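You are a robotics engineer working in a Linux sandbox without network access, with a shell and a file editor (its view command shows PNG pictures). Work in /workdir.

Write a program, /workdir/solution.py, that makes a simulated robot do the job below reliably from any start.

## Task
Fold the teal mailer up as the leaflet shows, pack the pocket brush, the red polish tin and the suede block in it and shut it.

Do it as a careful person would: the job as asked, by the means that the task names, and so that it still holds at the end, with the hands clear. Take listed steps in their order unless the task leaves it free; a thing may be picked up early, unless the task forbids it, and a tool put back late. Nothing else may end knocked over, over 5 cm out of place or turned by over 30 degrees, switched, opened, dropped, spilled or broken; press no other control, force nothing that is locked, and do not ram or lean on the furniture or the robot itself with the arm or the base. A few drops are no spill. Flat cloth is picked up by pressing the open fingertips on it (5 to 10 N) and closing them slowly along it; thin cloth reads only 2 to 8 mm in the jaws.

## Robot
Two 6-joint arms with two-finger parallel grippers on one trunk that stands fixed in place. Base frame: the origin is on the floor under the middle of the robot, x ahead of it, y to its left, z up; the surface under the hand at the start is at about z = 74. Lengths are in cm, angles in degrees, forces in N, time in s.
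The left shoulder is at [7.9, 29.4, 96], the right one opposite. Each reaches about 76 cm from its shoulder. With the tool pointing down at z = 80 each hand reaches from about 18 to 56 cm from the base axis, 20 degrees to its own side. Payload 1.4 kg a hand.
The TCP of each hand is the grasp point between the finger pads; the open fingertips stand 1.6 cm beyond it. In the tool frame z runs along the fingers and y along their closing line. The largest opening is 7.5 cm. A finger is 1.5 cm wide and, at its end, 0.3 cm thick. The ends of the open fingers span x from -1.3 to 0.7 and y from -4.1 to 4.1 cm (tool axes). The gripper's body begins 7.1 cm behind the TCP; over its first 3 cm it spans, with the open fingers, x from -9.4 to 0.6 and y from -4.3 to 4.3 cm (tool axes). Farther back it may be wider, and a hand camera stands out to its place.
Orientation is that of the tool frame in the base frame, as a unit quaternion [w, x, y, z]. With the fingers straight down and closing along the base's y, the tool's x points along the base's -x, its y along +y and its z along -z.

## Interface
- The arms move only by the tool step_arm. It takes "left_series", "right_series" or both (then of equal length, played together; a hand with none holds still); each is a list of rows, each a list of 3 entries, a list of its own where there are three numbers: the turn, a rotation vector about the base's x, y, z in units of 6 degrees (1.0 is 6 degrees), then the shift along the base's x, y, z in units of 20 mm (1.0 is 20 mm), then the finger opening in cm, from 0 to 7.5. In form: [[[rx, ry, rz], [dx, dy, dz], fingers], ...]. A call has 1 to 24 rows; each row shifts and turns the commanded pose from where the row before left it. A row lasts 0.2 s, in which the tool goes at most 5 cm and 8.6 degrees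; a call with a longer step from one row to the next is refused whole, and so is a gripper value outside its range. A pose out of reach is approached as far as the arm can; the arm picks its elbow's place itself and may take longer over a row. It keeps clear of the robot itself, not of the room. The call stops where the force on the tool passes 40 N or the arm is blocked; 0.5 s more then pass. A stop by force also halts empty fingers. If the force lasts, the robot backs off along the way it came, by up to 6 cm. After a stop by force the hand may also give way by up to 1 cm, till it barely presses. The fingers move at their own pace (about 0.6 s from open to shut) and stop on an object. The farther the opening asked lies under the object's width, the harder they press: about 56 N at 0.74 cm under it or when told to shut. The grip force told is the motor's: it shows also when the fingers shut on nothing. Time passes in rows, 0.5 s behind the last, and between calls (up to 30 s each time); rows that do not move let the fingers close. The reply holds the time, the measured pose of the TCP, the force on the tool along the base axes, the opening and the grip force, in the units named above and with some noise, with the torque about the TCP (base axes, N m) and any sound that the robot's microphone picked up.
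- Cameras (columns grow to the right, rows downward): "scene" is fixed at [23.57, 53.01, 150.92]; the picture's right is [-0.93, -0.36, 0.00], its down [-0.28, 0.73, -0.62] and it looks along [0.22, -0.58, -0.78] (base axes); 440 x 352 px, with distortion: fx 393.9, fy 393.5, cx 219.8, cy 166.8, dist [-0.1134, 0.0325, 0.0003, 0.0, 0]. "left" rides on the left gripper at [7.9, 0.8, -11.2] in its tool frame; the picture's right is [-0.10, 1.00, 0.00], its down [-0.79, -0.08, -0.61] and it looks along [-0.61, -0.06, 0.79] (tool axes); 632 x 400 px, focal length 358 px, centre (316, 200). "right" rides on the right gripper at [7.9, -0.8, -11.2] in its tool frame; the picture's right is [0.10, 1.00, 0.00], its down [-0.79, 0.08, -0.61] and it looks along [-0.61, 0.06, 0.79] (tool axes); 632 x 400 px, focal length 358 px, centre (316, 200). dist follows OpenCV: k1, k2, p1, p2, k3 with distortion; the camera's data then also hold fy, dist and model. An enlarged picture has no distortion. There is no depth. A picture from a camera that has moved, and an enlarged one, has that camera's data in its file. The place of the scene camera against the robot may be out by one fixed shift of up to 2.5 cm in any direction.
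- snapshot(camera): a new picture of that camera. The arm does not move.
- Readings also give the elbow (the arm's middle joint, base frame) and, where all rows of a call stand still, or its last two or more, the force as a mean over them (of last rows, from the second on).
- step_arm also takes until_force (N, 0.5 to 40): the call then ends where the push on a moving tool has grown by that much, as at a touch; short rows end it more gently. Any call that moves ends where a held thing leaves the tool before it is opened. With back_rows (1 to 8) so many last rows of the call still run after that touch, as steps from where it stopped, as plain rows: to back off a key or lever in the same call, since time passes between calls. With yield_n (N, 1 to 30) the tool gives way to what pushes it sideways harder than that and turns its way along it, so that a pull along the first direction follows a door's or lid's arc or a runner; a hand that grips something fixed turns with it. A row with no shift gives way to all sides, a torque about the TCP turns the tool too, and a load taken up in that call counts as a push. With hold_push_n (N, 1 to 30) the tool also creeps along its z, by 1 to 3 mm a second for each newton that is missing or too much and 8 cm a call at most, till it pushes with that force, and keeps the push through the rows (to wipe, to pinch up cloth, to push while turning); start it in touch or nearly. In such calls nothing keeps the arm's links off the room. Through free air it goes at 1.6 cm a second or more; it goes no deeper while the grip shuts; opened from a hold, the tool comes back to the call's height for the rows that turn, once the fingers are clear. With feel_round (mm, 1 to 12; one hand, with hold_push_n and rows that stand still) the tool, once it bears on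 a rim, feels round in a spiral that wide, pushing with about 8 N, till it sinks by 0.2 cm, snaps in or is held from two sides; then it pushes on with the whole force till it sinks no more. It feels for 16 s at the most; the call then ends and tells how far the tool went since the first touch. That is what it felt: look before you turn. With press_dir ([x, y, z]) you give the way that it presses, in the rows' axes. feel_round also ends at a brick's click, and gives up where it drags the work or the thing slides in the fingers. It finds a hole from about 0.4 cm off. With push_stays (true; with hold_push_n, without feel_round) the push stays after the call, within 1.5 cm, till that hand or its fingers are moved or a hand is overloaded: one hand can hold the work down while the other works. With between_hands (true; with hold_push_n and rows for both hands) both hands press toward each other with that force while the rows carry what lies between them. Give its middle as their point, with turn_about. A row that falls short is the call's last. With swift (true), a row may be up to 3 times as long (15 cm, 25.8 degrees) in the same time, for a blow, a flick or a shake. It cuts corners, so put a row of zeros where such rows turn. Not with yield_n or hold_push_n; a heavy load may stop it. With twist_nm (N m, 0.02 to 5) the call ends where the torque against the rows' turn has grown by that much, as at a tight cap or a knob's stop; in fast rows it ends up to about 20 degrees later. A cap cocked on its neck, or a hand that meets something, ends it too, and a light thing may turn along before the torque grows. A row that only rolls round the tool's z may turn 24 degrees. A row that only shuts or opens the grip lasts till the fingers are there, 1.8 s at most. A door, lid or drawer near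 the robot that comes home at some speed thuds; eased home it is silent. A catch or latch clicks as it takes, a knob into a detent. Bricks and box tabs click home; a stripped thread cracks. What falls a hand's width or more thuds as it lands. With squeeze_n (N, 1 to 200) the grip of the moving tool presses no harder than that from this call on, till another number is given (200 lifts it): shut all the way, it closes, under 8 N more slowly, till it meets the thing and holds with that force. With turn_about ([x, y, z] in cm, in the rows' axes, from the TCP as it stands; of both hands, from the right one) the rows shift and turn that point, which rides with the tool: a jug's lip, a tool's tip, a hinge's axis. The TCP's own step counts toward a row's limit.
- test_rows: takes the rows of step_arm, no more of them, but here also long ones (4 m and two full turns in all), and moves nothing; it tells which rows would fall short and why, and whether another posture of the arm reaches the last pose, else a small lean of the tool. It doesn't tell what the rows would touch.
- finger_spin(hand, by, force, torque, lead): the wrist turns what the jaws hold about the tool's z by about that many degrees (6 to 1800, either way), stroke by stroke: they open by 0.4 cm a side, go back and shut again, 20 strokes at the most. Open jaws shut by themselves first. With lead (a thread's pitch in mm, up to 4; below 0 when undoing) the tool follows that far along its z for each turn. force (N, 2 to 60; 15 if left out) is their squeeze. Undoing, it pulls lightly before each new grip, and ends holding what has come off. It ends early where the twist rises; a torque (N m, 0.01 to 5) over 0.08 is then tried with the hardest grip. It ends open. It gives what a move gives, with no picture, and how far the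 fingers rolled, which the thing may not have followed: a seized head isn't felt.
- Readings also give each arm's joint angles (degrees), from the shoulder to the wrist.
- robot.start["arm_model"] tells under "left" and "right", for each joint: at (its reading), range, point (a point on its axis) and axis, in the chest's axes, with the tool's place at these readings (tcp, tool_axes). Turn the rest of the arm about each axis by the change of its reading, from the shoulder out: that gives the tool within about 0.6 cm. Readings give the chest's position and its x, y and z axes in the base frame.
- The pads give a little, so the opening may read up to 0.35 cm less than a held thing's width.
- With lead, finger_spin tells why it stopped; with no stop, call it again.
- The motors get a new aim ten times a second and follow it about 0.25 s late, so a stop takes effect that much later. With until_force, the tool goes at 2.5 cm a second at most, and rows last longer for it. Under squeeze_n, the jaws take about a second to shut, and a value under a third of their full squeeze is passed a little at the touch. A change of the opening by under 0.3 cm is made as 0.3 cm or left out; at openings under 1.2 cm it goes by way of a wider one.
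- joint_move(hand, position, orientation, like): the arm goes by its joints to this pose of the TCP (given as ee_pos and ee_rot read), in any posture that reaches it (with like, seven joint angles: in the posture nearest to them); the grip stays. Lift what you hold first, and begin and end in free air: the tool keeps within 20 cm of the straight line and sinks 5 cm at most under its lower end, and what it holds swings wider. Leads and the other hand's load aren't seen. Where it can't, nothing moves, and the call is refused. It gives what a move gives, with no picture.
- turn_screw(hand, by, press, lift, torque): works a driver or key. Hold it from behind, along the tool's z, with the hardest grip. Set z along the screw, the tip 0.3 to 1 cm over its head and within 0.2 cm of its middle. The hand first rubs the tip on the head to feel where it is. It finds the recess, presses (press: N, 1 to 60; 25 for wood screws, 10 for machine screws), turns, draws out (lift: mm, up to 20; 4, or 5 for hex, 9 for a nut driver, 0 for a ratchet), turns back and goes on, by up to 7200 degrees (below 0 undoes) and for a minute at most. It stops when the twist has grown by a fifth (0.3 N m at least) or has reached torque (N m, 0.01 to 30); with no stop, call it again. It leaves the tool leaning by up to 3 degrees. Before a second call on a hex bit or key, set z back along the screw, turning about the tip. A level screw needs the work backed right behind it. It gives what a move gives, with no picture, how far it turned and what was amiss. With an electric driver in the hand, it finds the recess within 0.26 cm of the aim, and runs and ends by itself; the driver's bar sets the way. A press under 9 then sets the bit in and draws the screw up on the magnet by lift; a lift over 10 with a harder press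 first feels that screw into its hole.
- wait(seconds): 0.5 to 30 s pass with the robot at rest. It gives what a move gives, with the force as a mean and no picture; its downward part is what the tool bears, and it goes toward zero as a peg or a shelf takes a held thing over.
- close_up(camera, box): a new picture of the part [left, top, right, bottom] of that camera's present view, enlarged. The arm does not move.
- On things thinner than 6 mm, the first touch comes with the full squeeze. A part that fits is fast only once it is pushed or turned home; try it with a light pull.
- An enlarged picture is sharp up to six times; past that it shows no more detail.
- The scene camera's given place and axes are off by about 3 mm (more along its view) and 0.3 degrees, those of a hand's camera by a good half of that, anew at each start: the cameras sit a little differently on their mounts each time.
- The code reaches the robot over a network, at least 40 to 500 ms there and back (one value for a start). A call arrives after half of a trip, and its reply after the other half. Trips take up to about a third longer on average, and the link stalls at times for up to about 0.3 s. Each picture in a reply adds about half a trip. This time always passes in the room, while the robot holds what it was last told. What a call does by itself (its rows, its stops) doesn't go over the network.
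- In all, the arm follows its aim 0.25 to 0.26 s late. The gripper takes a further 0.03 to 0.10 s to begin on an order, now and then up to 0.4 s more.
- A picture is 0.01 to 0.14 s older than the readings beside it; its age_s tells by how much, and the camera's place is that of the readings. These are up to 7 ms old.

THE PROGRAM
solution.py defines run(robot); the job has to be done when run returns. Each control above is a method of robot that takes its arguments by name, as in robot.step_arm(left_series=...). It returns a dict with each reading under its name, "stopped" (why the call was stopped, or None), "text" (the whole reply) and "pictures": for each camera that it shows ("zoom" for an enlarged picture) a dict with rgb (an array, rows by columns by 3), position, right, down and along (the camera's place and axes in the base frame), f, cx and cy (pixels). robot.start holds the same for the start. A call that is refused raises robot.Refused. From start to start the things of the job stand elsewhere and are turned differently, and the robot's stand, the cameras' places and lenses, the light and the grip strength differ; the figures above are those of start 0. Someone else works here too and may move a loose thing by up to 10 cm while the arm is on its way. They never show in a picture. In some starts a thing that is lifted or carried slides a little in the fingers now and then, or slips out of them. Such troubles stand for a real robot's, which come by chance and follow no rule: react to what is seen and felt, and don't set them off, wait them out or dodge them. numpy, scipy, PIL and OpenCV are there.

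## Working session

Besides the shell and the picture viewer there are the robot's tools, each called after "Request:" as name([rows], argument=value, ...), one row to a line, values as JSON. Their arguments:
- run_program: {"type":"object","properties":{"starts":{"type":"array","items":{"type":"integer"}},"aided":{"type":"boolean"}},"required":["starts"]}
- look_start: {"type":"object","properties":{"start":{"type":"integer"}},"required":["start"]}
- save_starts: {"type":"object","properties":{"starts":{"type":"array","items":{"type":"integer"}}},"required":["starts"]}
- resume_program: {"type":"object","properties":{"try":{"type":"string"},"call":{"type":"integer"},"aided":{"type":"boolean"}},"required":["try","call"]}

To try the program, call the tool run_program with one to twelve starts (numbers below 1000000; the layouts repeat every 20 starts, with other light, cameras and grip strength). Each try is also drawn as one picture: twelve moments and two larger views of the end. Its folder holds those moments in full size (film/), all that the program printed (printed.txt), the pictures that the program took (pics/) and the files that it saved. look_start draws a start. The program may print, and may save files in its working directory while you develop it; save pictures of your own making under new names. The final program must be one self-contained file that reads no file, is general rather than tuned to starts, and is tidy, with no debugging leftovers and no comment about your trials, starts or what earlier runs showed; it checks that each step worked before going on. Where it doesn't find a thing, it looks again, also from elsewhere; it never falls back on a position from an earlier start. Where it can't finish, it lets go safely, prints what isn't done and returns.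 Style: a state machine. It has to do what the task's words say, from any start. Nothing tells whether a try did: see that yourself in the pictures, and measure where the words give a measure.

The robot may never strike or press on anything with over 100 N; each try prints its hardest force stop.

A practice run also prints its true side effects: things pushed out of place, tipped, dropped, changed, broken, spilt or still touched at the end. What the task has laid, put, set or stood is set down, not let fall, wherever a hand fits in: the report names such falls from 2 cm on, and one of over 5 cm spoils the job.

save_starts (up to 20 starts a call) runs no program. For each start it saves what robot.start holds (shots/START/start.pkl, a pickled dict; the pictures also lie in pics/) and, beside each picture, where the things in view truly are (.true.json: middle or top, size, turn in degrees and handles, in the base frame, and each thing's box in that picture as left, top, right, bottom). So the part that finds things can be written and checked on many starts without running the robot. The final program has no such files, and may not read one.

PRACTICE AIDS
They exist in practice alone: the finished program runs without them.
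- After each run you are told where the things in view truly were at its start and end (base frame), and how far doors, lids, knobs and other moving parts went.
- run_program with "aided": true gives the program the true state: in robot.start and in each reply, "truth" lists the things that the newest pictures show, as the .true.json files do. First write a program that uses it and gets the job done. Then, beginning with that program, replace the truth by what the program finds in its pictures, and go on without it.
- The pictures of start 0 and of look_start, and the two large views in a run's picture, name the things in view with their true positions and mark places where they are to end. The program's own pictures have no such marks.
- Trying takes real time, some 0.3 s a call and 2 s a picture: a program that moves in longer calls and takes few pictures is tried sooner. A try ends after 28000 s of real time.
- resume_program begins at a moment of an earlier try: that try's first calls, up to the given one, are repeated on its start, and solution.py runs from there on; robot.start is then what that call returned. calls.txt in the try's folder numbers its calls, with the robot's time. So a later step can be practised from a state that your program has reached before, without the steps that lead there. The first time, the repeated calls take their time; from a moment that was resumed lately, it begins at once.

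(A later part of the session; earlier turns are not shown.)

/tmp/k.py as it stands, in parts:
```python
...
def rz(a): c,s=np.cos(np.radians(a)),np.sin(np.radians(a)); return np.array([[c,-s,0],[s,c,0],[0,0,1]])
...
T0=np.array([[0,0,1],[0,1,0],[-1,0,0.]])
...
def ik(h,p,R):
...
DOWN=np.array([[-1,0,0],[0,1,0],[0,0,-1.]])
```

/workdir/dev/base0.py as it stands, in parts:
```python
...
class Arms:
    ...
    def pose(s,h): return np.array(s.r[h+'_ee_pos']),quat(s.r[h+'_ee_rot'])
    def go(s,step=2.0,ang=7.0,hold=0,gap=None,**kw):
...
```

Request:
run_program(starts=[14], aided=true)

```text
start 14: the program ran to its end; ended at 47 s after 40 calls; force stops 0; side effects: none; picture: runs/004_start14/film.png
truly, at the start (base frame, cm): teal mailer middle [39.6, 2.9, 74.1], turned -59.0 degrees; pocket brush middle [49.5, 29.1, 75.0], turned -73.0 degrees; teal mailer inside top [39.9, 3.1, 74.2], turned -59.0 degrees; red polish tin middle [39.0, -32.2, 74.9], turned -148.0 degrees; suede block middle [58.1, -18.2, 74.9], turned -126.0 degrees; teal mailer left outer wall middle [34.0, 12.1, 74.1], turned to -0.0 degrees (shut 90.0, open 0.0); teal mailer left wall top middle [32.5, 14.5, 74.1], turned to -0.0 degrees (shut 90.0, open 0.0); teal mailer left front ear middle [28.2, 7.6, 74.1], turned to -0.0 degrees (shut 90.0, open 0.0); teal mailer left inner wall middle [31.1, 16.8, 74.1], turned to -0.0 degrees (shut 90.0, open 0.0); teal mailer left back ear middle [40.6, 15.2, 74.1], turned to 0.0 degrees (shut 90.0, open 0.0); teal mailer front wall middle [33.2, -0.9, 74.1], turned to 0.0 degrees (shut 90.0, open 0.0); teal mailer back wall middle [45.9, 6.8, 74.1], turned to -0.0 degrees (shut 90.0, open 0.0); teal mailer left lid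 wing middle [47.6, 18.5, 74.1], turned to 0.0 degrees (shut 90.0, open 0.0); teal mailer lid middle [52.2, 10.6, 74.1], turned to -0.0 degrees (shut 90.0, open 0.0); teal mailer right front ear middle [38.5, -9.3, 74.1], turned to -0.0 degrees (shut 90.0, open 0.0); teal mailer right outer wall middle [45.1, -6.2, 74.1], turned to -0.0 degrees (shut 90.0, open 0.0)
truly, at the end (base frame, cm): teal mailer middle [39.6, 2.9, 74.1], turned -59.0 degrees; pocket brush middle [49.5, 29.1, 75.0], turned -73.0 degrees; teal mailer inside top [39.9, 3.1, 74.2], turned -59.0 degrees; red polish tin middle [39.5, -33.5, 74.9], turned -139.0 degrees; suede block middle [58.1, -18.2, 74.9], turned -126.0 degrees; teal mailer left back ear middle [40.6, 15.2, 74.1], turned to 0.0 degrees (shut 90.0, open 0.0); teal mailer left outer wall middle [34.0, 12.1, 74.1], turned to -0.0 degrees (shut 90.0, open 0.0); teal mailer left lid wing middle [47.6, 18.5, 74.1], turned to 0.0 degrees (shut 90.0, open 0.0); teal mailer back wall middle [45.9, 6.8, 74.1], turned to -0.0 degrees (shut 90.0, open 0.0); teal mailer right outer wall middle [45.1, -6.2, 74.1], turned to -0.0 degrees (shut 90.0, open 0.0); teal mailer right front ear middle [38.5, -9.3, 74.1], turned to -0.0 degrees (shut 90.0, open 0.0); teal mailer right wall top middle [46.6, -8.6, 74.1], turned to -0.0 degrees (shut 90.0, open 0.0); teal mailer lid middle [52.2, 10.6, 74.1], turned to -0.0 degrees (shut 90.0, open 0.0); teal mailer left front ear middle [28.2, 7.6, 74.1], turned to -0.0 degrees (shut 90.0, open 0.0); teal mailer front wall middle [33.2, -0.9, 74.1], turned to 0.0 degrees (shut 90.0, open 0.0); teal mailer right inner wall middle [48.0, -11.0, 74.1], turned to -0.0 degrees (shut 90.0, open 0.0)
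truly, parts that move: teal mailer left outer wall turns from 90 (shut) to 0 (open) degrees: -0 at the start, -0 to -0 on the way, -0 at the end; teal mailer left wall top turns from 90 (shut) to 0 (open) degrees: -0 at the start, -0 to -0 on the way, -0 at the end; teal mailer left front ear turns from 90 (shut) to 0 (open) degrees: -0 at the start, -0 to -0 on the way, -0 at the end; teal mailer left inner wall turns from 90 (shut) to 0 (open) degrees: -0 at the start, -0 to -0 on the way, -0 at the end; teal mailer left back ear turns from 90 (shut) to 0 (open) degrees: 0 at the start, 0 to 0 on the way, 0 at the end; teal mailer front wall turns from 90 (shut) to 0 (open) degrees: 0 at the start, 0 to 0 on the way, 0 at the end; teal mailer back wall turns from 90 (shut) to 0 (open) degrees: -0 at the start, -0 to -0 on the way, -0 at the end; teal mailer left lid wing turns from 90 (shut) to 0 (open) degrees: 0 at the start, 0 to 0 on the way, 0 at the end
.24 0.49] rot [ 0.23 -0.57 -0.23] F [0.7, 1.4, 0.6] g 0.0
down r t 27.1 p [ 35.2  -29.76  76.69] err [0.2  0.24 0.39] rot [ 0.23 -0.57 -0.23] F [-0.2, -0.4, 2.0] g 0.0
down r t 28.2 p [ 35.28 -29.73  76.33] err [0.28 0.27 0.43] rot [ 0.23 -0.57 -0.23] F [0.9, -0.7, 0.6] g 0.0
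down r t 29.4 p [ 35.28 -29.77  75.9 ] err [0.28 0.23 0.4 ] rot [ 0.23 -0.69 -0.23] F [-0.1, 0.5, 1.9] g 0.0
down r t 30.6 p [ 35.3  -29.8   75.48] err [0.3  0.2  0.38] rot [ 0.23 -0.69 -0.23] F [0.5, 1.2, 3.0] g 0.0
down r t 31.7 p [ 35.31 -29.79  75.45] err [0.31 0.21 0.75] rot [ 0.23 -0.69 -0.23] F [-1.3, 1.6, 5.7] g 0.0
down r t 32.9 p [ 35.3  -29.78  75.42] err [0.3  0.22 1.12] rot [ 0.23 -0.69 -0.23] F [-1.8, 1.3, 8.0] g 0.0
down r t 34.0 p [ 35.3  -29.78  75.38] err [0.3  0.22 1.48] rot [ 0.23 -0.69 -0.23] F [-2.7, 0.1, 11.7] g 0.0
down r t 35.1 p [ 35.29 -29.78  75.33] err [0.29 0.22 1.83] rot [ 0.23 -0.69 -0.23] F [-3.7, 0.7, 14.6] g 0.0
time: 35.1
left_ee_pos: [34.97, 24.9, 90.32]
left_ee_rot: [0.003, 0.0, 1.0, -0.002]
left_contact_force: [-0.3, -0.9, 0.8]
left_wrist_torque: [-0.02, 0.05, 0.01]
left_finger_gap: 7.5
left_gripper_force: 0.0
left_joint angles: [8.6, 16.3, 0.0, 103.5, 59.9, 89.8, 8.6]
left_elbow: [15.3, 28.59, 121.3]
right_ee_pos: [35.29, -29.78, 75.33]
right_ee_rot: [0.006, 0.002, 1.0, 0.002]
right_contact_force: [-3.7, 0.7, 14.6]
right_wrist_torque: [-0.02, -0.06, 0.03]
right_finger_gap: 0.0
right_gripper_force: 38.7
right_joint angles: [0.2, 33.2, 0.0, 118.3, 27.8, 89.8, 0.4]
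right_elbow: [22.51, -29.92, 118.11]
right joints allow a turn about the tool's z of: [120.0, -120.0]
chest position: [-0.03, 0.01, 96.01]
chest axes: [[1.0, 0.0, 0.0002], [0.0, 1.0, -0.0001], [-0.0002, 0.0001, 1.0]]
side r t 36.3 p [ 35.31 -29.6   75.36] err [ 0.31 -0.1   1.86] rot [ 0.23 -0.34  0.  ] F [-4.0, -2.0, 13.8] g 0.0
side r t 37.4 p [ 35.32 -29.49  75.36] err [ 0.32 -0.49  1.86] rot [-0.46 -0.34  0.  ] F [-2.1, -2.3, 14.1] g 0.0
side r t 38.6 p [ 35.3  -29.41  75.34] err [ 0.3  -0.91  1.84] rot [-1.38 -0.34  0.  ] F [-2.3, -3.3, 13.9] g 0.0
side r t 39.7 p [ 35.34 -29.35  75.36] err [ 0.34 -1.35  1.86] rot [-2.41 -0.46  0.  ] F [-1.9, -3.9, 14.0] g 0.0
up r t 42.1 p [ 34.72 -20.45  84.19] err [-0.28 -0.45 -0.81] rot [-0.92  0.92  0.23] F [-0.8, -0.4, -3.5] g 4.0
look l t 45.9 p [39.77 14.04 86.  ] err [-0.23  0.04  0.  ] rot [0.46 0.04 0.07] F [0.9, 0.2, -0.7] g 7.5
look r t 45.9 p [40.3  -4.2  90.18] err [ 0.3  -0.2   0.18] rot [ 0.   -0.8   0.23] F [-7.9, -6.4, -2.8] g 4.0
```

```bash
cd /workdir; cat runs/004*/printed.txt
```

```text
a l t 2.9 p [35.07 24.81 90.42] err [ 0.07 -0.19  0.42] rot [-0.34 -0.57 -0.11] F [1.0, -1.0, 1.8] g 7.5
a r t 2.9 p [ 35.01 -24.81  90.36] err [0.01 0.19 0.36] rot [ 0.34 -0.69  0.  ] F [-0.7, 1.3, 1.8] g 7.5
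hold l t 4.4 p [35.06 24.82 90.42] err [ 0.06 -0.18  0.42] rot [-0.34 -0.57  0.  ] F [-0.1, -1.6, 1.6] g 7.5
hold r t 4.4 p [ 35.   -24.82  90.36] err [0.   0.18 0.36] rot [ 0.34 -0.57 -0.11] F [-0.1, 1.2, 1.1] g 7.5
[0, 0, -1] r t 5.4 p [ 35.06 -24.83  89.41] err [0.06 0.17 0.41] rot [ 0.34 -0.69 -0.11] F [-0.7, -0.6, 2.4] g 7.5
[0, 0, -1] r t 6.3 p [ 35.04 -24.81  88.35] err [0.04 0.19 0.35] rot [ 0.34 -0.57 -0.11] F [0.3, 0.9, 1.5] g 7.5
[0, 0, 0.5] r t 7.3 p [ 34.91 -24.9   88.38] err [-0.09  0.1  -0.12] rot [ 0.34 -0.34 -0.11] F [-5.2, -0.5, -2.0] g 7.5
[0, 0, 0.5] r t 8.2 p [ 34.69 -24.9   88.61] err [-0.31  0.1  -0.39] rot [ 0.34  0.34 -0.11] F [-1.5, 0.6, -1.7] g 7.5
[0, 0, 0.5] r t 9.2 p [ 34.83 -24.89  89.04] err [-0.17  0.11 -0.46] rot [ 0.23  0.34 -0.11] F [-1.1, 0.7, -2.8] g 7.5
[0, 0, 0.5] r t 10.1 p [ 34.7  -24.88  89.33] err [-0.3   0.12 -0.67] rot [ 0.23  0.69 -0.11] F [0.6, -0.2, -2.5] g 7.5
[0.3, 0, 0] r t 11.1 p [ 35.08 -24.88  89.55] err [-0.22  0.12 -0.45] rot [ 0.34  0.11 -0.11] F [-2.2, 0.8, -1.2] g 7.5
[0.3, 0, 0] r t 12.0 p [ 35.42 -24.83  89.9 ] err [-0.18  0.17 -0.1 ] rot [ 0.34 -0.34 -0.11] F [-3.5, -0.2, -0.5] g 7.5
[0.3, 0, 0] r t 13.0 p [ 35.74 -24.81  89.94] err [-0.16  0.19 -0.06] rot [ 0.34 -0.46 -0.11] F [-3.2, 0.1, -0.4] g 7.5
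[-0.3, 0, 0] r t 13.9 p [ 35.73 -24.8   89.97] err [ 0.13  0.2  -0.03] rot [ 0.34 -0.46 -0.11] F [0.4, 1.7, 0.4] g 7.5
[-0.3, 0, 0] r t 14.9 p [ 35.39 -24.83  89.76] err [ 0.09  0.17 -0.24] rot [0.34 0.   0.  ] F [-0.3, 0.0, -0.6] g 7.5
[-0.3, 0, 0] r t 15.8 p [ 35.12 -24.92  89.75] err [ 0.12  0.08 -0.25] rot [ 0.34  0.34 -0.11] F [6.1, 1.7, 0.1] g 7.5
[0, 0.3, 0] r t 16.8 p [ 35.08 -24.76  89.73] err [ 0.08 -0.06 -0.27] rot [0.23 0.34 0.11] F [3.2, 0.8, -0.4] g 7.5
[0, 0.3, 0] r t 17.7 p [ 35.05 -24.61  89.73] err [ 0.05 -0.21 -0.27] rot [0.23 0.34 0.  ] F [2.9, -0.2, -0.3] g 7.5
[0, 0.3, 0] r t 18.7 p [ 35.02 -24.28  89.73] err [ 0.02 -0.18 -0.27] rot [0.34 0.34 0.11] F [4.6, -0.2, 0.4] g 7.5
[0, -0.3, 0] r t 19.6 p [ 35.02 -24.35  89.73] err [ 0.02  0.05 -0.27] rot [0.34 0.34 0.11] F [4.1, 0.1, 0.3] g 7.5
[0, -0.3, 0] r t 20.6 p [ 35.01 -24.49  89.74] err [ 0.01  0.21 -0.26] rot [0.23 0.34 0.  ] F [3.6, 1.0, 0.4] g 7.5
[0, -0.3, 0] r t 21.5 p [ 35.   -24.82  89.7 ] err [ 0.    0.18 -0.3 ] rot [ 0.23  0.34 -0.11] F [2.3, 0.6, 0.9] g 7.5
low r t 23.6 p [ 35.22 -29.7   78.02] err [0.22 0.3  0.52] rot [ 0.23 -0.8  -0.23] F [-0.8, 0.8, 1.4] g 0.0
down r t 24.8 p [ 35.13 -29.75  77.56] err [0.13 0.25 0.46] rot [ 0.23 -0.57 -0.23] F [-0.1, 0.9, 2.0] g 0.0
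down r t 25.9 p [ 35.2  -29.76  77.19] err [0.2  0.24 0.49] rot [ 0.23 -0.57 -0.23] F [0.7, 1.4, 0.6] g 0.0
down r t 27.1 p [ 35.2  -29.76  76.69] err [0.2  0.24 0.39] rot [ 0.23 -0.57 -0.23] F [-0.2, -0.4, 2.0] g 0.0
down r t 28.2 p [ 35.28 -29.73  76.33] err [0.28 0.27 0.43] rot [ 0.23 -0.57 -0.23] F [0.9, -0.7, 0.6] g 0.0
down r t 29.4 p [ 35.28 -29.77  75.9 ] err [0.28 0.23 0.4 ] rot [ 0.23 -0.69 -0.23] F [-0.1, 0.5, 1.9] g 0.0
down r t 30.6 p [ 35.3  -29.8   75.48] err [0.3  0.2  0.38] rot [ 0.23 -0.69 -0.23] F [0.5, 1.2, 3.0] g 0.0
down r t 31.7 p [ 35.31 -29.79  75.45] err [0.31 0.21 0.75] rot [ 0.23 -0.69 -0.23] F [-1.3, 1.6, 5.7] g 0.0
down r t 32.9 p [ 35.3  -29.78  75.42] err [0.3  0.22 1.12] rot [ 0.23 -0.69 -0.23] F [-1.8, 1.3, 8.0] g 0.0
down r t 34.0 p [ 35.3  -29.78  75.38] err [0.3  0.22 1.48] rot [ 0.23 -0.69 -0.23] F [-2.7, 0.1, 11.7] g 0.0
down r t 35.1 p [ 35.29 -29.78  75.33] err [0.29 0.22 1.83] rot [ 0.23 -0.69 -0.23] F [-3.7, 0.7, 14.6] g 0.0
time: 35.1
left_ee_pos: [34.97, 24.9, 90.32]
left_ee_rot: [0.003, 0.0, 1.0, -0.002]
left_contact_force: [-0.3, -0.9, 0.8]
left_wrist_torque: [-0.02, 0.05, 0.01]
left_finger_gap: 7.5
left_gripper_force: 0.0
left_joint angles: [8.6, 16.3, 0.0, 103.5, 59.9, 89.8, 8.6]
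left_elbow: [15.3, 28.59, 121.3]
right_ee_pos: [35.29, -29.78, 75.33]
right_ee_rot: [0.006, 0.002, 1.0, 0.002]
right_contact_force: [-3.7, 0.7, 14.6]
right_wrist_torque: [-0.02, -0.06, 0.03]
right_finger_gap: 0.0
right_gripper_force: 38.7
right_joint angles: [0.2, 33.2, 0.0, 118.3, 27.8, 89.8, 0.4]
right_elbow: [22.51, -29.92, 118.11]
right joints allow a turn about the tool's z of: [120.0, -120.0]
chest position: [-0.03, 0.01, 96.01]
chest axes: [[1.0, 0.0, 0.0002], [0.0, 1.0, -0.0001], [-0.0002, 0.0001, 1.0]]
side r t 36.3 p [ 35.31 -29.6   75.36] err [ 0.31 -0.1   1.86] rot [ 0.23 -0.34  0.  ] F [-4.0, -2.0, 13.8] g 0.0
side r t 37.4 p [ 35.32 -29.49  75.36] err [ 0.32 -0.49  1.86] rot [-0.46 -0.34  0.  ] F [-2.1, -2.3, 14.1] g 0.0
side r t 38.6 p [ 35.3  -29.41  75.34] err [ 0.3  -0.91  1.84] rot [-1.38 -0.34  0.  ] F [-2.3, -3.3, 13.9] g 0.0
side r t 39.7 p [ 35.34 -29.35  75.36] err [ 0.34 -1.35  1.86] rot [-2.41 -0.46  0.  ] F [-1.9, -3.9, 14.0] g 0.0
up r t 42.1 p [ 34.72 -20.45  84.19] err [-0.28 -0.45 -0.81] rot [-0.92  0.92  0.23] F [-0.8, -0.4, -3.5] g 4.0
look l t 45.9 p [39.77 14.04 86.  ] err [-0.23  0.04  0.  ] rot [0.46 0.04 0.07] F [0.9, 0.2, -0.7] g 7.5
look r t 45.9 p [40.3  -4.2  90.18] err [ 0.3  -0.2   0.18] rot [ 0.   -0.8   0.23] F [-7.9, -6.4, -2.8] g 4.0
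```

```bash
cd /workdir; cat > dev/mont.py <<'EOF'
import sys,glob
from PIL import Image, ImageDraw
# usage: mont.py out cols scale files...
out,cols,sc=sys.argv[1],int(sys.argv[2]),float(sys.argv[3]); fs=sys.argv[4:]
ims=[Image.open(f).convert('RGB') for f in fs]
ims=[i.resize((int(i.width*sc),int(i.height*sc)),Image.LANCZOS) for i in ims]
w=max(i.width for i in ims);h=max(i.height for i in ims)
W=Image.new('RGB',(w*min(cols,len(ims)),h*((len(ims)+cols-1)//cols)))
D=ImageDraw.Draw(W)
for k,(i,f) in enumerate(zip(ims,fs)):
    W.paste(i,((k%cols)*w,(k//cols)*h)); D.text(((k%cols)*w+3,(k//cols)*h+3),f.split('/')[-1][:-4],fill=(255,255,0))
W.save(out)
EOF
python3 dev/mont.py view/a.png 3 1 runs/004*/pics/0[34]*.png
```

```text
(no output)
```

View /workdir/view/a.png

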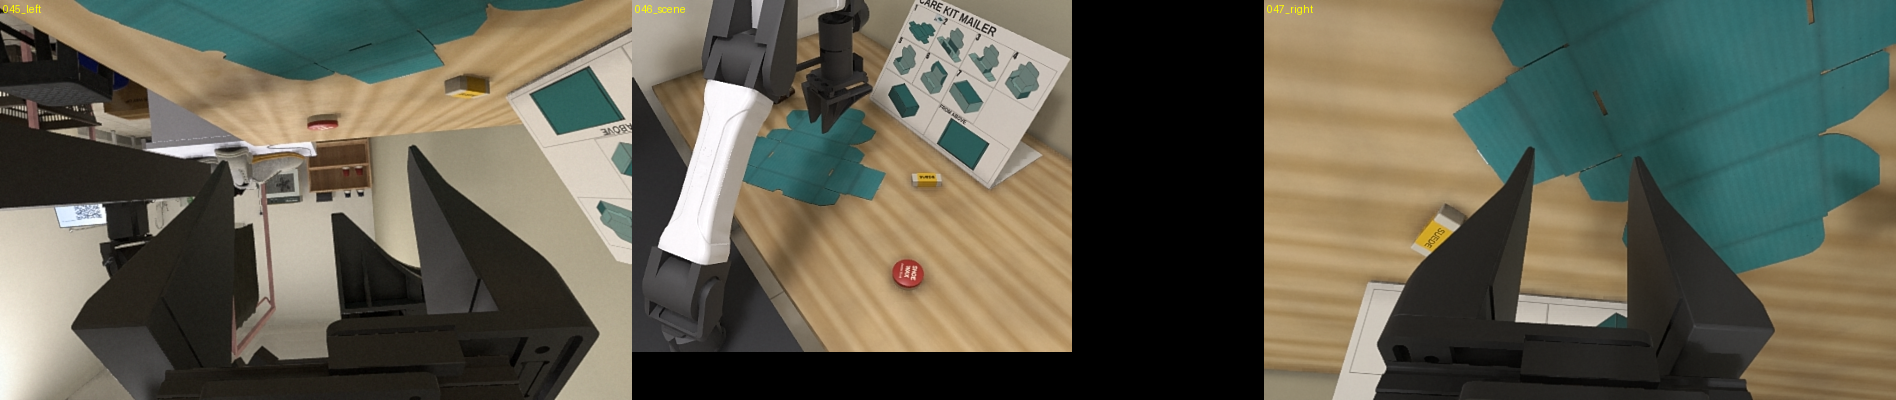

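```bash
cd /workdir; cat > dev/e2.py <<'EOF'
def proj(c,P):
    d=np.atleast_2d(P)-c['position']; z=d@c['along']; x=d@c['right']/z; y=d@c['down']/z
    if 'dist' in c and c['dist'] is not None:
        r=x*x+y*y; k=1+c['dist'][0]*r+c['dist'][1]*r*r; x,y=x*k,y*k
    return np.c_[c['cx']+c['f']*x,c['cy']+c.get('fy',c['f'])*y]
def run(robot):
    A=Arms(robot); sc=robot.start['pictures']['scene']; out=[]
    A.go(left=([30,45,100],DOWN))
    def shot(tag):
        p,R=A.pose('right')
        for off,w in (([-2,0,-3],45),([-2,0,-10],100)):
            u=proj(sc,p+R@off)[0]
            r=robot.close_up(camera='scene',box=[int(u[0]-w),int(u[1]-w*.8),int(u[0]+w),int(u[1]+w*.8)])
            out.append((tag,p,R,A.r['right_joint angles'],r['pictures']['zoom']))
    F=rz(50)@T0
    for roll,g in ((0,7.5),(0,0),(88,0),(-88,0),(-88,7.5)):
        R=F@rz(roll); p=np.array([42,2,104.]); print(ik('right',p,R))
        A.go(right=(p,R),gap={'right':g},hold=3); shot((roll,g))
    pickle.dump(out,open('shape.pkl','wb'))
    A.go(right=([33,-4,92],rz(27)@DOWN),gap={'right':7.5}); A.go(right=([33,-35,100],DOWN))
    u=proj(sc,[42,6,74])[0]
    o=[robot.close_up(camera='scene',box=[int(u[0]-w),int(u[1]-w*.8),int(u[0]+w),int(u[1]+w*.8)])['pictures']['zoom'] for w in (85,)]
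    for dx in (-36,36):
        for dy in (-40,0,40):
            o.append(robot.close_up(camera='scene',box=[int(u[0]+dx-40),int(u[1]+dy-32),int(u[0]+dx+40),int(u[1]+dy+32)])['pictures']['zoom'])
    pickle.dump(o,open('blank.pkl','wb'))
EOF
cat /tmp/k.py dev/base0.py dev/e2.py > solution.py
```

```text
(no output)
```

Request:
run_program(starts=[8])

```text
start 8: the program ran to its end; ended at 32 s after 26 calls; force stops 0; side effects: none; picture: runs/005_start8/film.png
truly, at the start (base frame, cm): teal mailer middle [38.0, 3.8, 74.1], turned -63.0 degrees; pocket brush middle [60.8, 28.7, 75.0], turned 73.0 degrees; teal mailer inside top [38.3, 4.0, 74.2], turned -63.0 degrees; red polish tin middle [55.6, -10.6, 74.9], turned 11.0 degrees; suede block middle [63.1, 9.1, 75.0], turned 17.0 degrees; teal mailer left inner wall middle [30.6, 18.4, 74.1], turned to -0.0 degrees (shut 90.0, open 0.0); teal mailer left wall top middle [31.9, 15.9, 74.1], turned to -0.0 degrees (shut 90.0, open 0.0); teal mailer right front ear middle [35.9, -8.3, 74.1], turned to 0.0 degrees (shut 90.0, open 0.0); teal mailer left outer wall middle [33.2, 13.4, 74.1], turned to -0.0 degrees (shut 90.0, open 0.0); teal mailer left back ear middle [40.0, 15.9, 74.1], turned to 0.0 degrees (shut 90.0, open 0.0); teal mailer front wall middle [31.3, 0.5, 74.1], turned to 0.0 degrees (shut 90.0, open 0.0); teal mailer left front ear middle [27.0, 9.4, 74.1], turned to -0.0 degrees (shut 90.0, open 0.0); teal mailer right outer wall middle [42.8, -5.8, 74.1], turned to 0.0 degrees (shut 90.0, open 0.0); teal mailer right wall top middle [44.0, -8.3, 74.1], turned to -0.0 degrees (shut 90.0, open 0.0); teal mailer left lid wing middle [47.2, 18.7, 74.1], turned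 to 0.0 degrees (shut 90.0, open 0.0); teal mailer right inner wall middle [45.3, -10.8, 74.1], turned to -0.0 degrees (shut 90.0, open 0.0)
truly, at the end (base frame, cm): teal mailer middle [38.0, 3.8, 74.1], turned -63.0 degrees; pocket brush middle [60.8, 28.7, 75.0], turned 73.0 degrees; teal mailer inside top [38.3, 4.0, 74.2], turned -63.0 degrees; red polish tin middle [55.6, -10.6, 74.9], turned 11.0 degrees; suede block middle [63.1, 9.1, 75.0], turned 17.0 degrees; teal mailer right front ear middle [35.9, -8.3, 74.1], turned to 0.0 degrees (shut 90.0, open 0.0); teal mailer left inner wall middle [30.6, 18.4, 74.1], turned to -0.0 degrees (shut 90.0, open 0.0); teal mailer right inner wall middle [45.3, -10.8, 74.1], turned to -0.0 degrees (shut 90.0, open 0.0); teal mailer right wall top middle [44.0, -8.3, 74.1], turned to -0.0 degrees (shut 90.0, open 0.0); teal mailer left wall top middle [31.9, 15.9, 74.1], turned to -0.0 degrees (shut 90.0, open 0.0); teal mailer right outer wall middle [42.8, -5.8, 74.1], turned to 0.0 degrees (shut 90.0, open 0.0); teal mailer left back ear middle [40.0, 15.9, 74.1], turned to 0.0 degrees (shut 90.0, open 0.0); teal mailer left lid wing middle [47.2, 18.7, 74.1], turned to 0.0 degrees (shut 90.0, open 0.0); teal mailer left outer wall middle [33.2, 13.4, 74.1], turned to -0.0 degrees (shut 90.0, open 0.0); teal mailer front wall middle [31.3, 0.5, 74.1], turned to 0.0 degrees (shut 90.0, open 0.0); teal mailer left front ear middle [27.0, 9.4, 74.1], turned to -0.0 degrees (shut 90.0, open 0.0)
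truly, parts that move: teal mailer left inner wall turns from 90 (shut) to 0 (open) degrees: -0 at the start, -0 to -0 on the way, -0 at the end; teal mailer left wall top turns from 90 (shut) to 0 (open) degrees: -0 at the start, -0 to -0 on the way, -0 at the end; teal mailer right front ear turns from 90 (shut) to 0 (open) degrees: 0 at the start, 0 to 0 on the way, 0 at the end; teal mailer left outer wall turns from 90 (shut) to 0 (open) degrees: -0 at the start, -0 to -0 on the way, -0 at the end; teal mailer left back ear turns from 90 (shut) to 0 (open) degrees: 0 at the start, 0 to 0 on the way, 0 at the end; teal mailer front wall turns from 90 (shut) to 0 (open) degrees: 0 at the start, 0 to 0 on the way, 0 at the end; teal mailer left front ear turns from 90 (shut) to 0 (open) degrees: -0 at the start, -0 to -0 on the way, -0 at the end; teal mailer right outer wall turns from 90 (shut) to 0 (open) degrees: 0 at the start, 0 to 0 on the way, 0 at the end
[ 37.27   3.02 134.36 -47.37  77.27   0.  ]
[ 37.27   3.02 134.36 -47.37  77.27   0.  ]
[ 29.81  12.28 135.86 -58.14  69.81  88.  ]
[ 45.19   8.7  140.4  -59.1   85.19 -88.  ]
[ 45.19   8.7  140.4  -59.1   85.19 -88.  ]
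```

```bash
cd /workdir; cat > dev/shape.py <<'EOF'
import pickle,sys,numpy as np,cv2
sys.path.insert(0,'dev')
from e2 import proj
S=pickle.load(open('runs/005_start8/shape.pkl','rb'))
def rect(c,o,ex,ey,xr,yr,k):
    X,Y=np.meshgrid(np.arange(xr[0],xr[1],1/k),np.arange(yr[0],yr[1],1/k))
    P=o+X.reshape(-1,1)*ex+Y.reshape(-1,1)*ey
    u=proj(c,P).astype(np.float32).reshape(X.shape+(2,))-.5
    im=cv2.remap(c['rgb'],u[...,0],u[...,1],cv2.INTER_CUBIC)
    im=(255*(im/255.)**.55).astype(np.uint8)
    st=1 if k>25 else 2
    for x in range(int(np.ceil(xr[0])),int(xr[1])+1,st):
        for y in range(int(np.ceil(yr[0])),int(yr[1])+1,st):
            cv2.circle(im,(int((x-xr[0])*k),int((y-yr[0])*k)),1,(255,0,0),-1)
        cv2.putText(im,str(x),(int((x-xr[0])*k)-5,10),0,.35,(255,255,0))
    for y in range(int(np.ceil(yr[0])),int(yr[1])+1,st): cv2.putText(im,str(y),(0,int((y-yr[0])*k)+4),0,.35,(255,255,0))
    return im
a=[];b=[]
for i,(tag,p,R,q,c) in enumerate(S):
    ax=R[:,1] if tag[0]==0 else R[:,0]
    if i%2==0: a.append(rect(c,p,ax,R[:,2],(-6,6) if tag[0]==0 else (-9,3),(-9,3),30))
    else: b.append(rect(c,p,ax,R[:,2],(-12,12),(-24,4),15))
cv2.imwrite('view/a.png',np.vstack([np.hstack(a),np.hstack(b)])[...,::-1])
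B=pickle.load(open('runs/005_start8/blank.pkl','rb'))
t=np.radians(27);ea=np.array([np.cos(t),np.sin(t),0]);eb=np.array([-np.sin(t),np.cos(t),0])
print([ (c['position'],c['f']) for c in B][:1])
EOF
python3 dev/shape.py
```

```text
Traceback (most recent call last):
  File "/workdir/dev/shape.py", line 21, in <module>
    if i%2==0: a.append(rect(c,p,ax,R[:,2],(-6,6) if tag[0]==0 else (-9,3),(-9,3),30))
                        ~~~~^^^^^^^^^^^^^^^^^^^^^^^^^^^^^^^^^^^^^^^^^^^^^^^^^^^^^^^^^
  File "/workdir/dev/shape.py", line 8, in rect
    u=proj(c,P).astype(np.float32).reshape(X.shape+(2,))-.5
      ~~~~^^^^^
  File "/workdir/dev/e2.py", line 2, in proj
    d=np.atleast_2d(P)-c['position']; z=d@c['along']; x=d@c['right']/z; y=d@c['down']/z
      ^^
NameError: name 'np' is not defined
```

View /workdir/view/a.png

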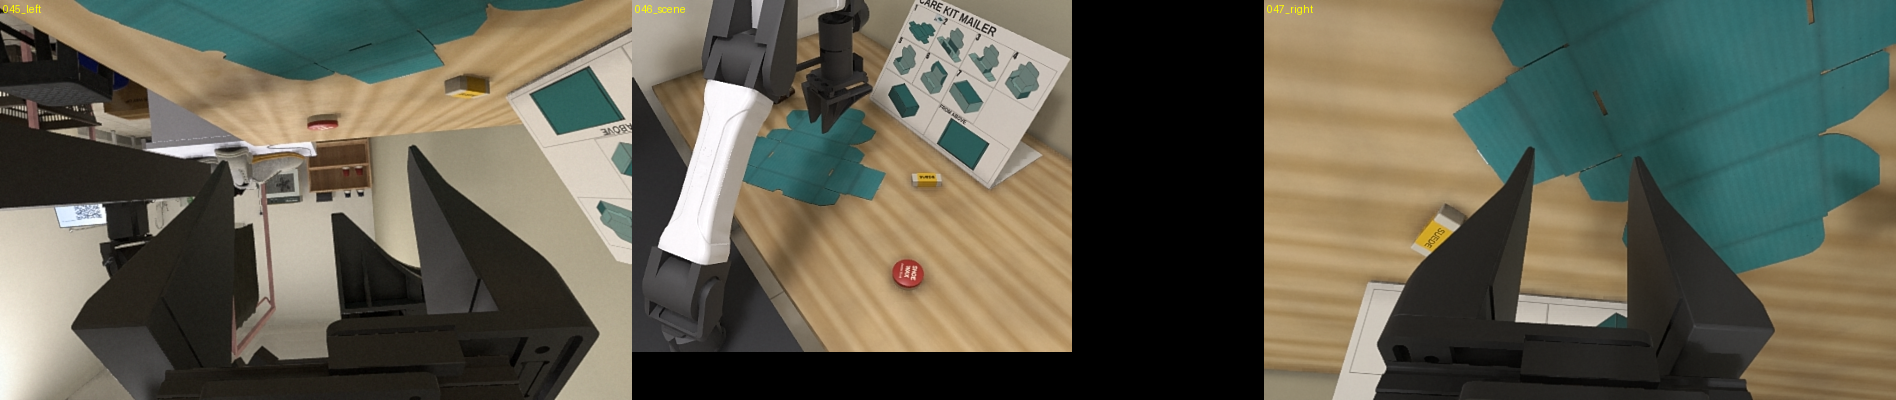

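```bash
cd /workdir; sed -i '1i import numpy as np' dev/e2.py; python3 dev/shape.py
```

```text
[(array([ 32.29,   0.68, 169.43]), 821.6)]
```

View /workdir/view/a.png

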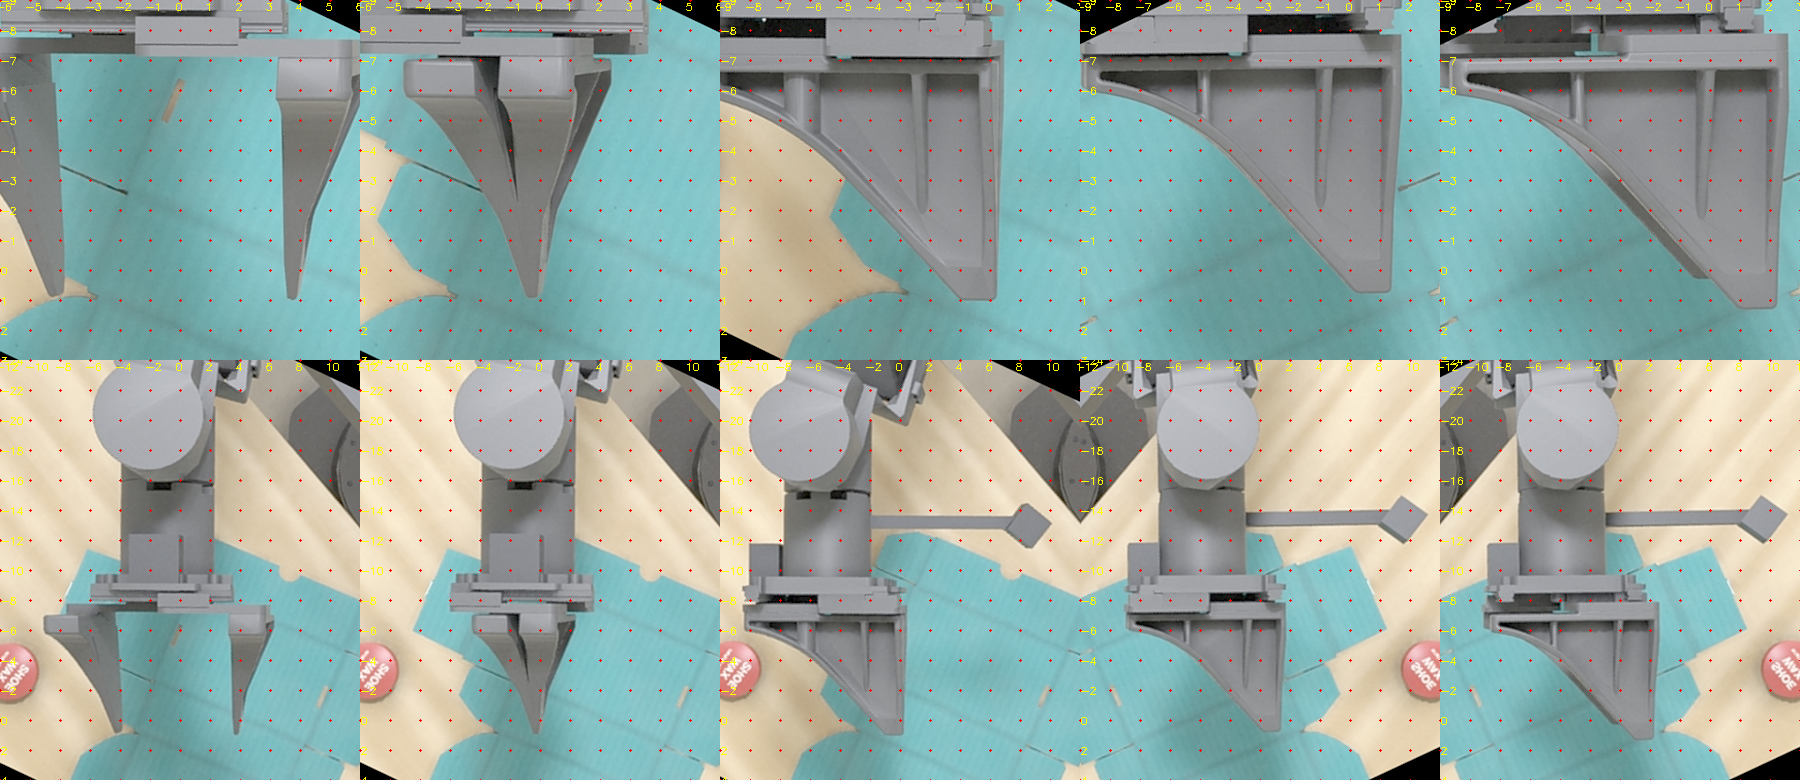

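```bash
cd /workdir; cat > dev/blank.py <<'EOF'
import pickle,sys,numpy as np,cv2,json
sys.path.insert(0,'dev')
from e2 import proj
np.set_printoptions(precision=2,suppress=True)
# mean hinge geometry from all truth files
acc={}
for s in range(20):
    T={}
    for c in ['scene','left','right']:
        for t in json.load(open(f'shots/{s}/pics/000_{c}.true.json'))['things']: T[t['name']]=t
    c=np.array(T['teal mailer']['centre'])
    a=np.radians(T['teal mailer']['yaw']+90)
    # refine yaw from walls
    l,r=T.get('teal mailer left inner wall'),T.get('teal mailer right inner wall')
    if l and r:
        d=np.array(l['handles'][0])-r['handles'][0]; a=np.arctan2(-d[0],d[1])
    R=np.array([[np.cos(a),np.sin(a),0],[-np.sin(a),np.cos(a),0],[0,0,1]])
    for n,t in T.items():
        if 'pivot' in t: acc.setdefault(n,[]).append(np.r_[R@(t['pivot']-c),R@(t['centre']-c),R@(t.get('handles',[t['centre']])[0]-c)])
for n,v in acc.items(): print(n[12:].ljust(18),len(v),np.mean(v,0)[[0,1,3,4,6,7]])
B=pickle.load(open('runs/005_start8/blank.pkl','rb'))
t=np.radians(26.6);ea=np.array([np.cos(t),np.sin(t),0]);eb=np.array([-np.sin(t),np.cos(t),0])
k=36
Y,X=np.meshgrid(np.arange(21,-21,-1/k),np.arange(26.5,-12,-1/k))
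o=np.array([38.0,3.8,74.2])
P=o+X.reshape(-1,1)*ea+Y.reshape(-1,1)*eb
out=None
for c in B:
    u=proj(c,P).astype(np.float32).reshape(X.shape+(2,))-.5
    im=cv2.remap(c['rgb'],u[...,0],u[...,1],cv2.INTER_CUBIC)
    m=(u[...,0]>2)&(u[...,0]<437)&(u[...,1]>2)&(u[...,1]<349)
    if out is None: out=im
    else: out[m]=im[m]
cv2.imwrite('view/blank.png',out[...,::-1])
for x in range(-12,27):
    for y in range(-21,22): cv2.circle(out,(int((21-y)*k),int((26.5-x)*k)),1,(255,0,0),-1)
    cv2.putText(out,str(x),(2,int((26.5-x)*k)+4),0,.4,(0,0,0))
for y in range(-21,22): cv2.putText(out,str(y),(int((21-y)*k)-6,12),0,.4,(0,0,0))
cv2.imwrite('view/a.png',out[...,::-1])
EOF
python3 dev/blank.py
```

```text
left inner wall    17 [ 0.01 13.77 -0.   16.29 -0.   18.09]
left wall top      18 [ 0.01 13.28  0.02 13.52  0.02 13.52]
left outer wall    19 [ 0.    8.09  0.   10.69  0.   10.69]
left back ear      18 [ 7.51  7.83  7.29  9.92  6.91 11.49]
left front ear     17 [-7.51  7.85 -7.28  9.92 -6.9  11.49]
left lid wing      9 [14.69  7.26 14.93  9.17 15.91 10.87]
back wall          15 [4.86 0.   7.46 0.01 7.46 0.01]
front wall         17 [-4.85  0.01 -7.41  0.02 -7.41  0.02]
right inner wall   15 [  0.02 -13.76   0.02 -16.29   0.01 -18.08]
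right wall top     16 [  0.02 -13.28   0.01 -13.53   0.01 -13.53]
right front ear    16 [ -7.49  -7.83  -7.28  -9.92  -6.9  -11.49]
right outer wall   16 [  0.01  -8.07   0.   -10.68   0.   -10.68]
right back ear     12 [  7.52  -7.84   7.28  -9.92   6.91 -11.48]
lid                8 [10.04 -0.01 14.77  0.01 14.77  0.01]
right lid wing     8 [ 14.71  -7.24  14.9   -9.15  15.92 -10.83]
```

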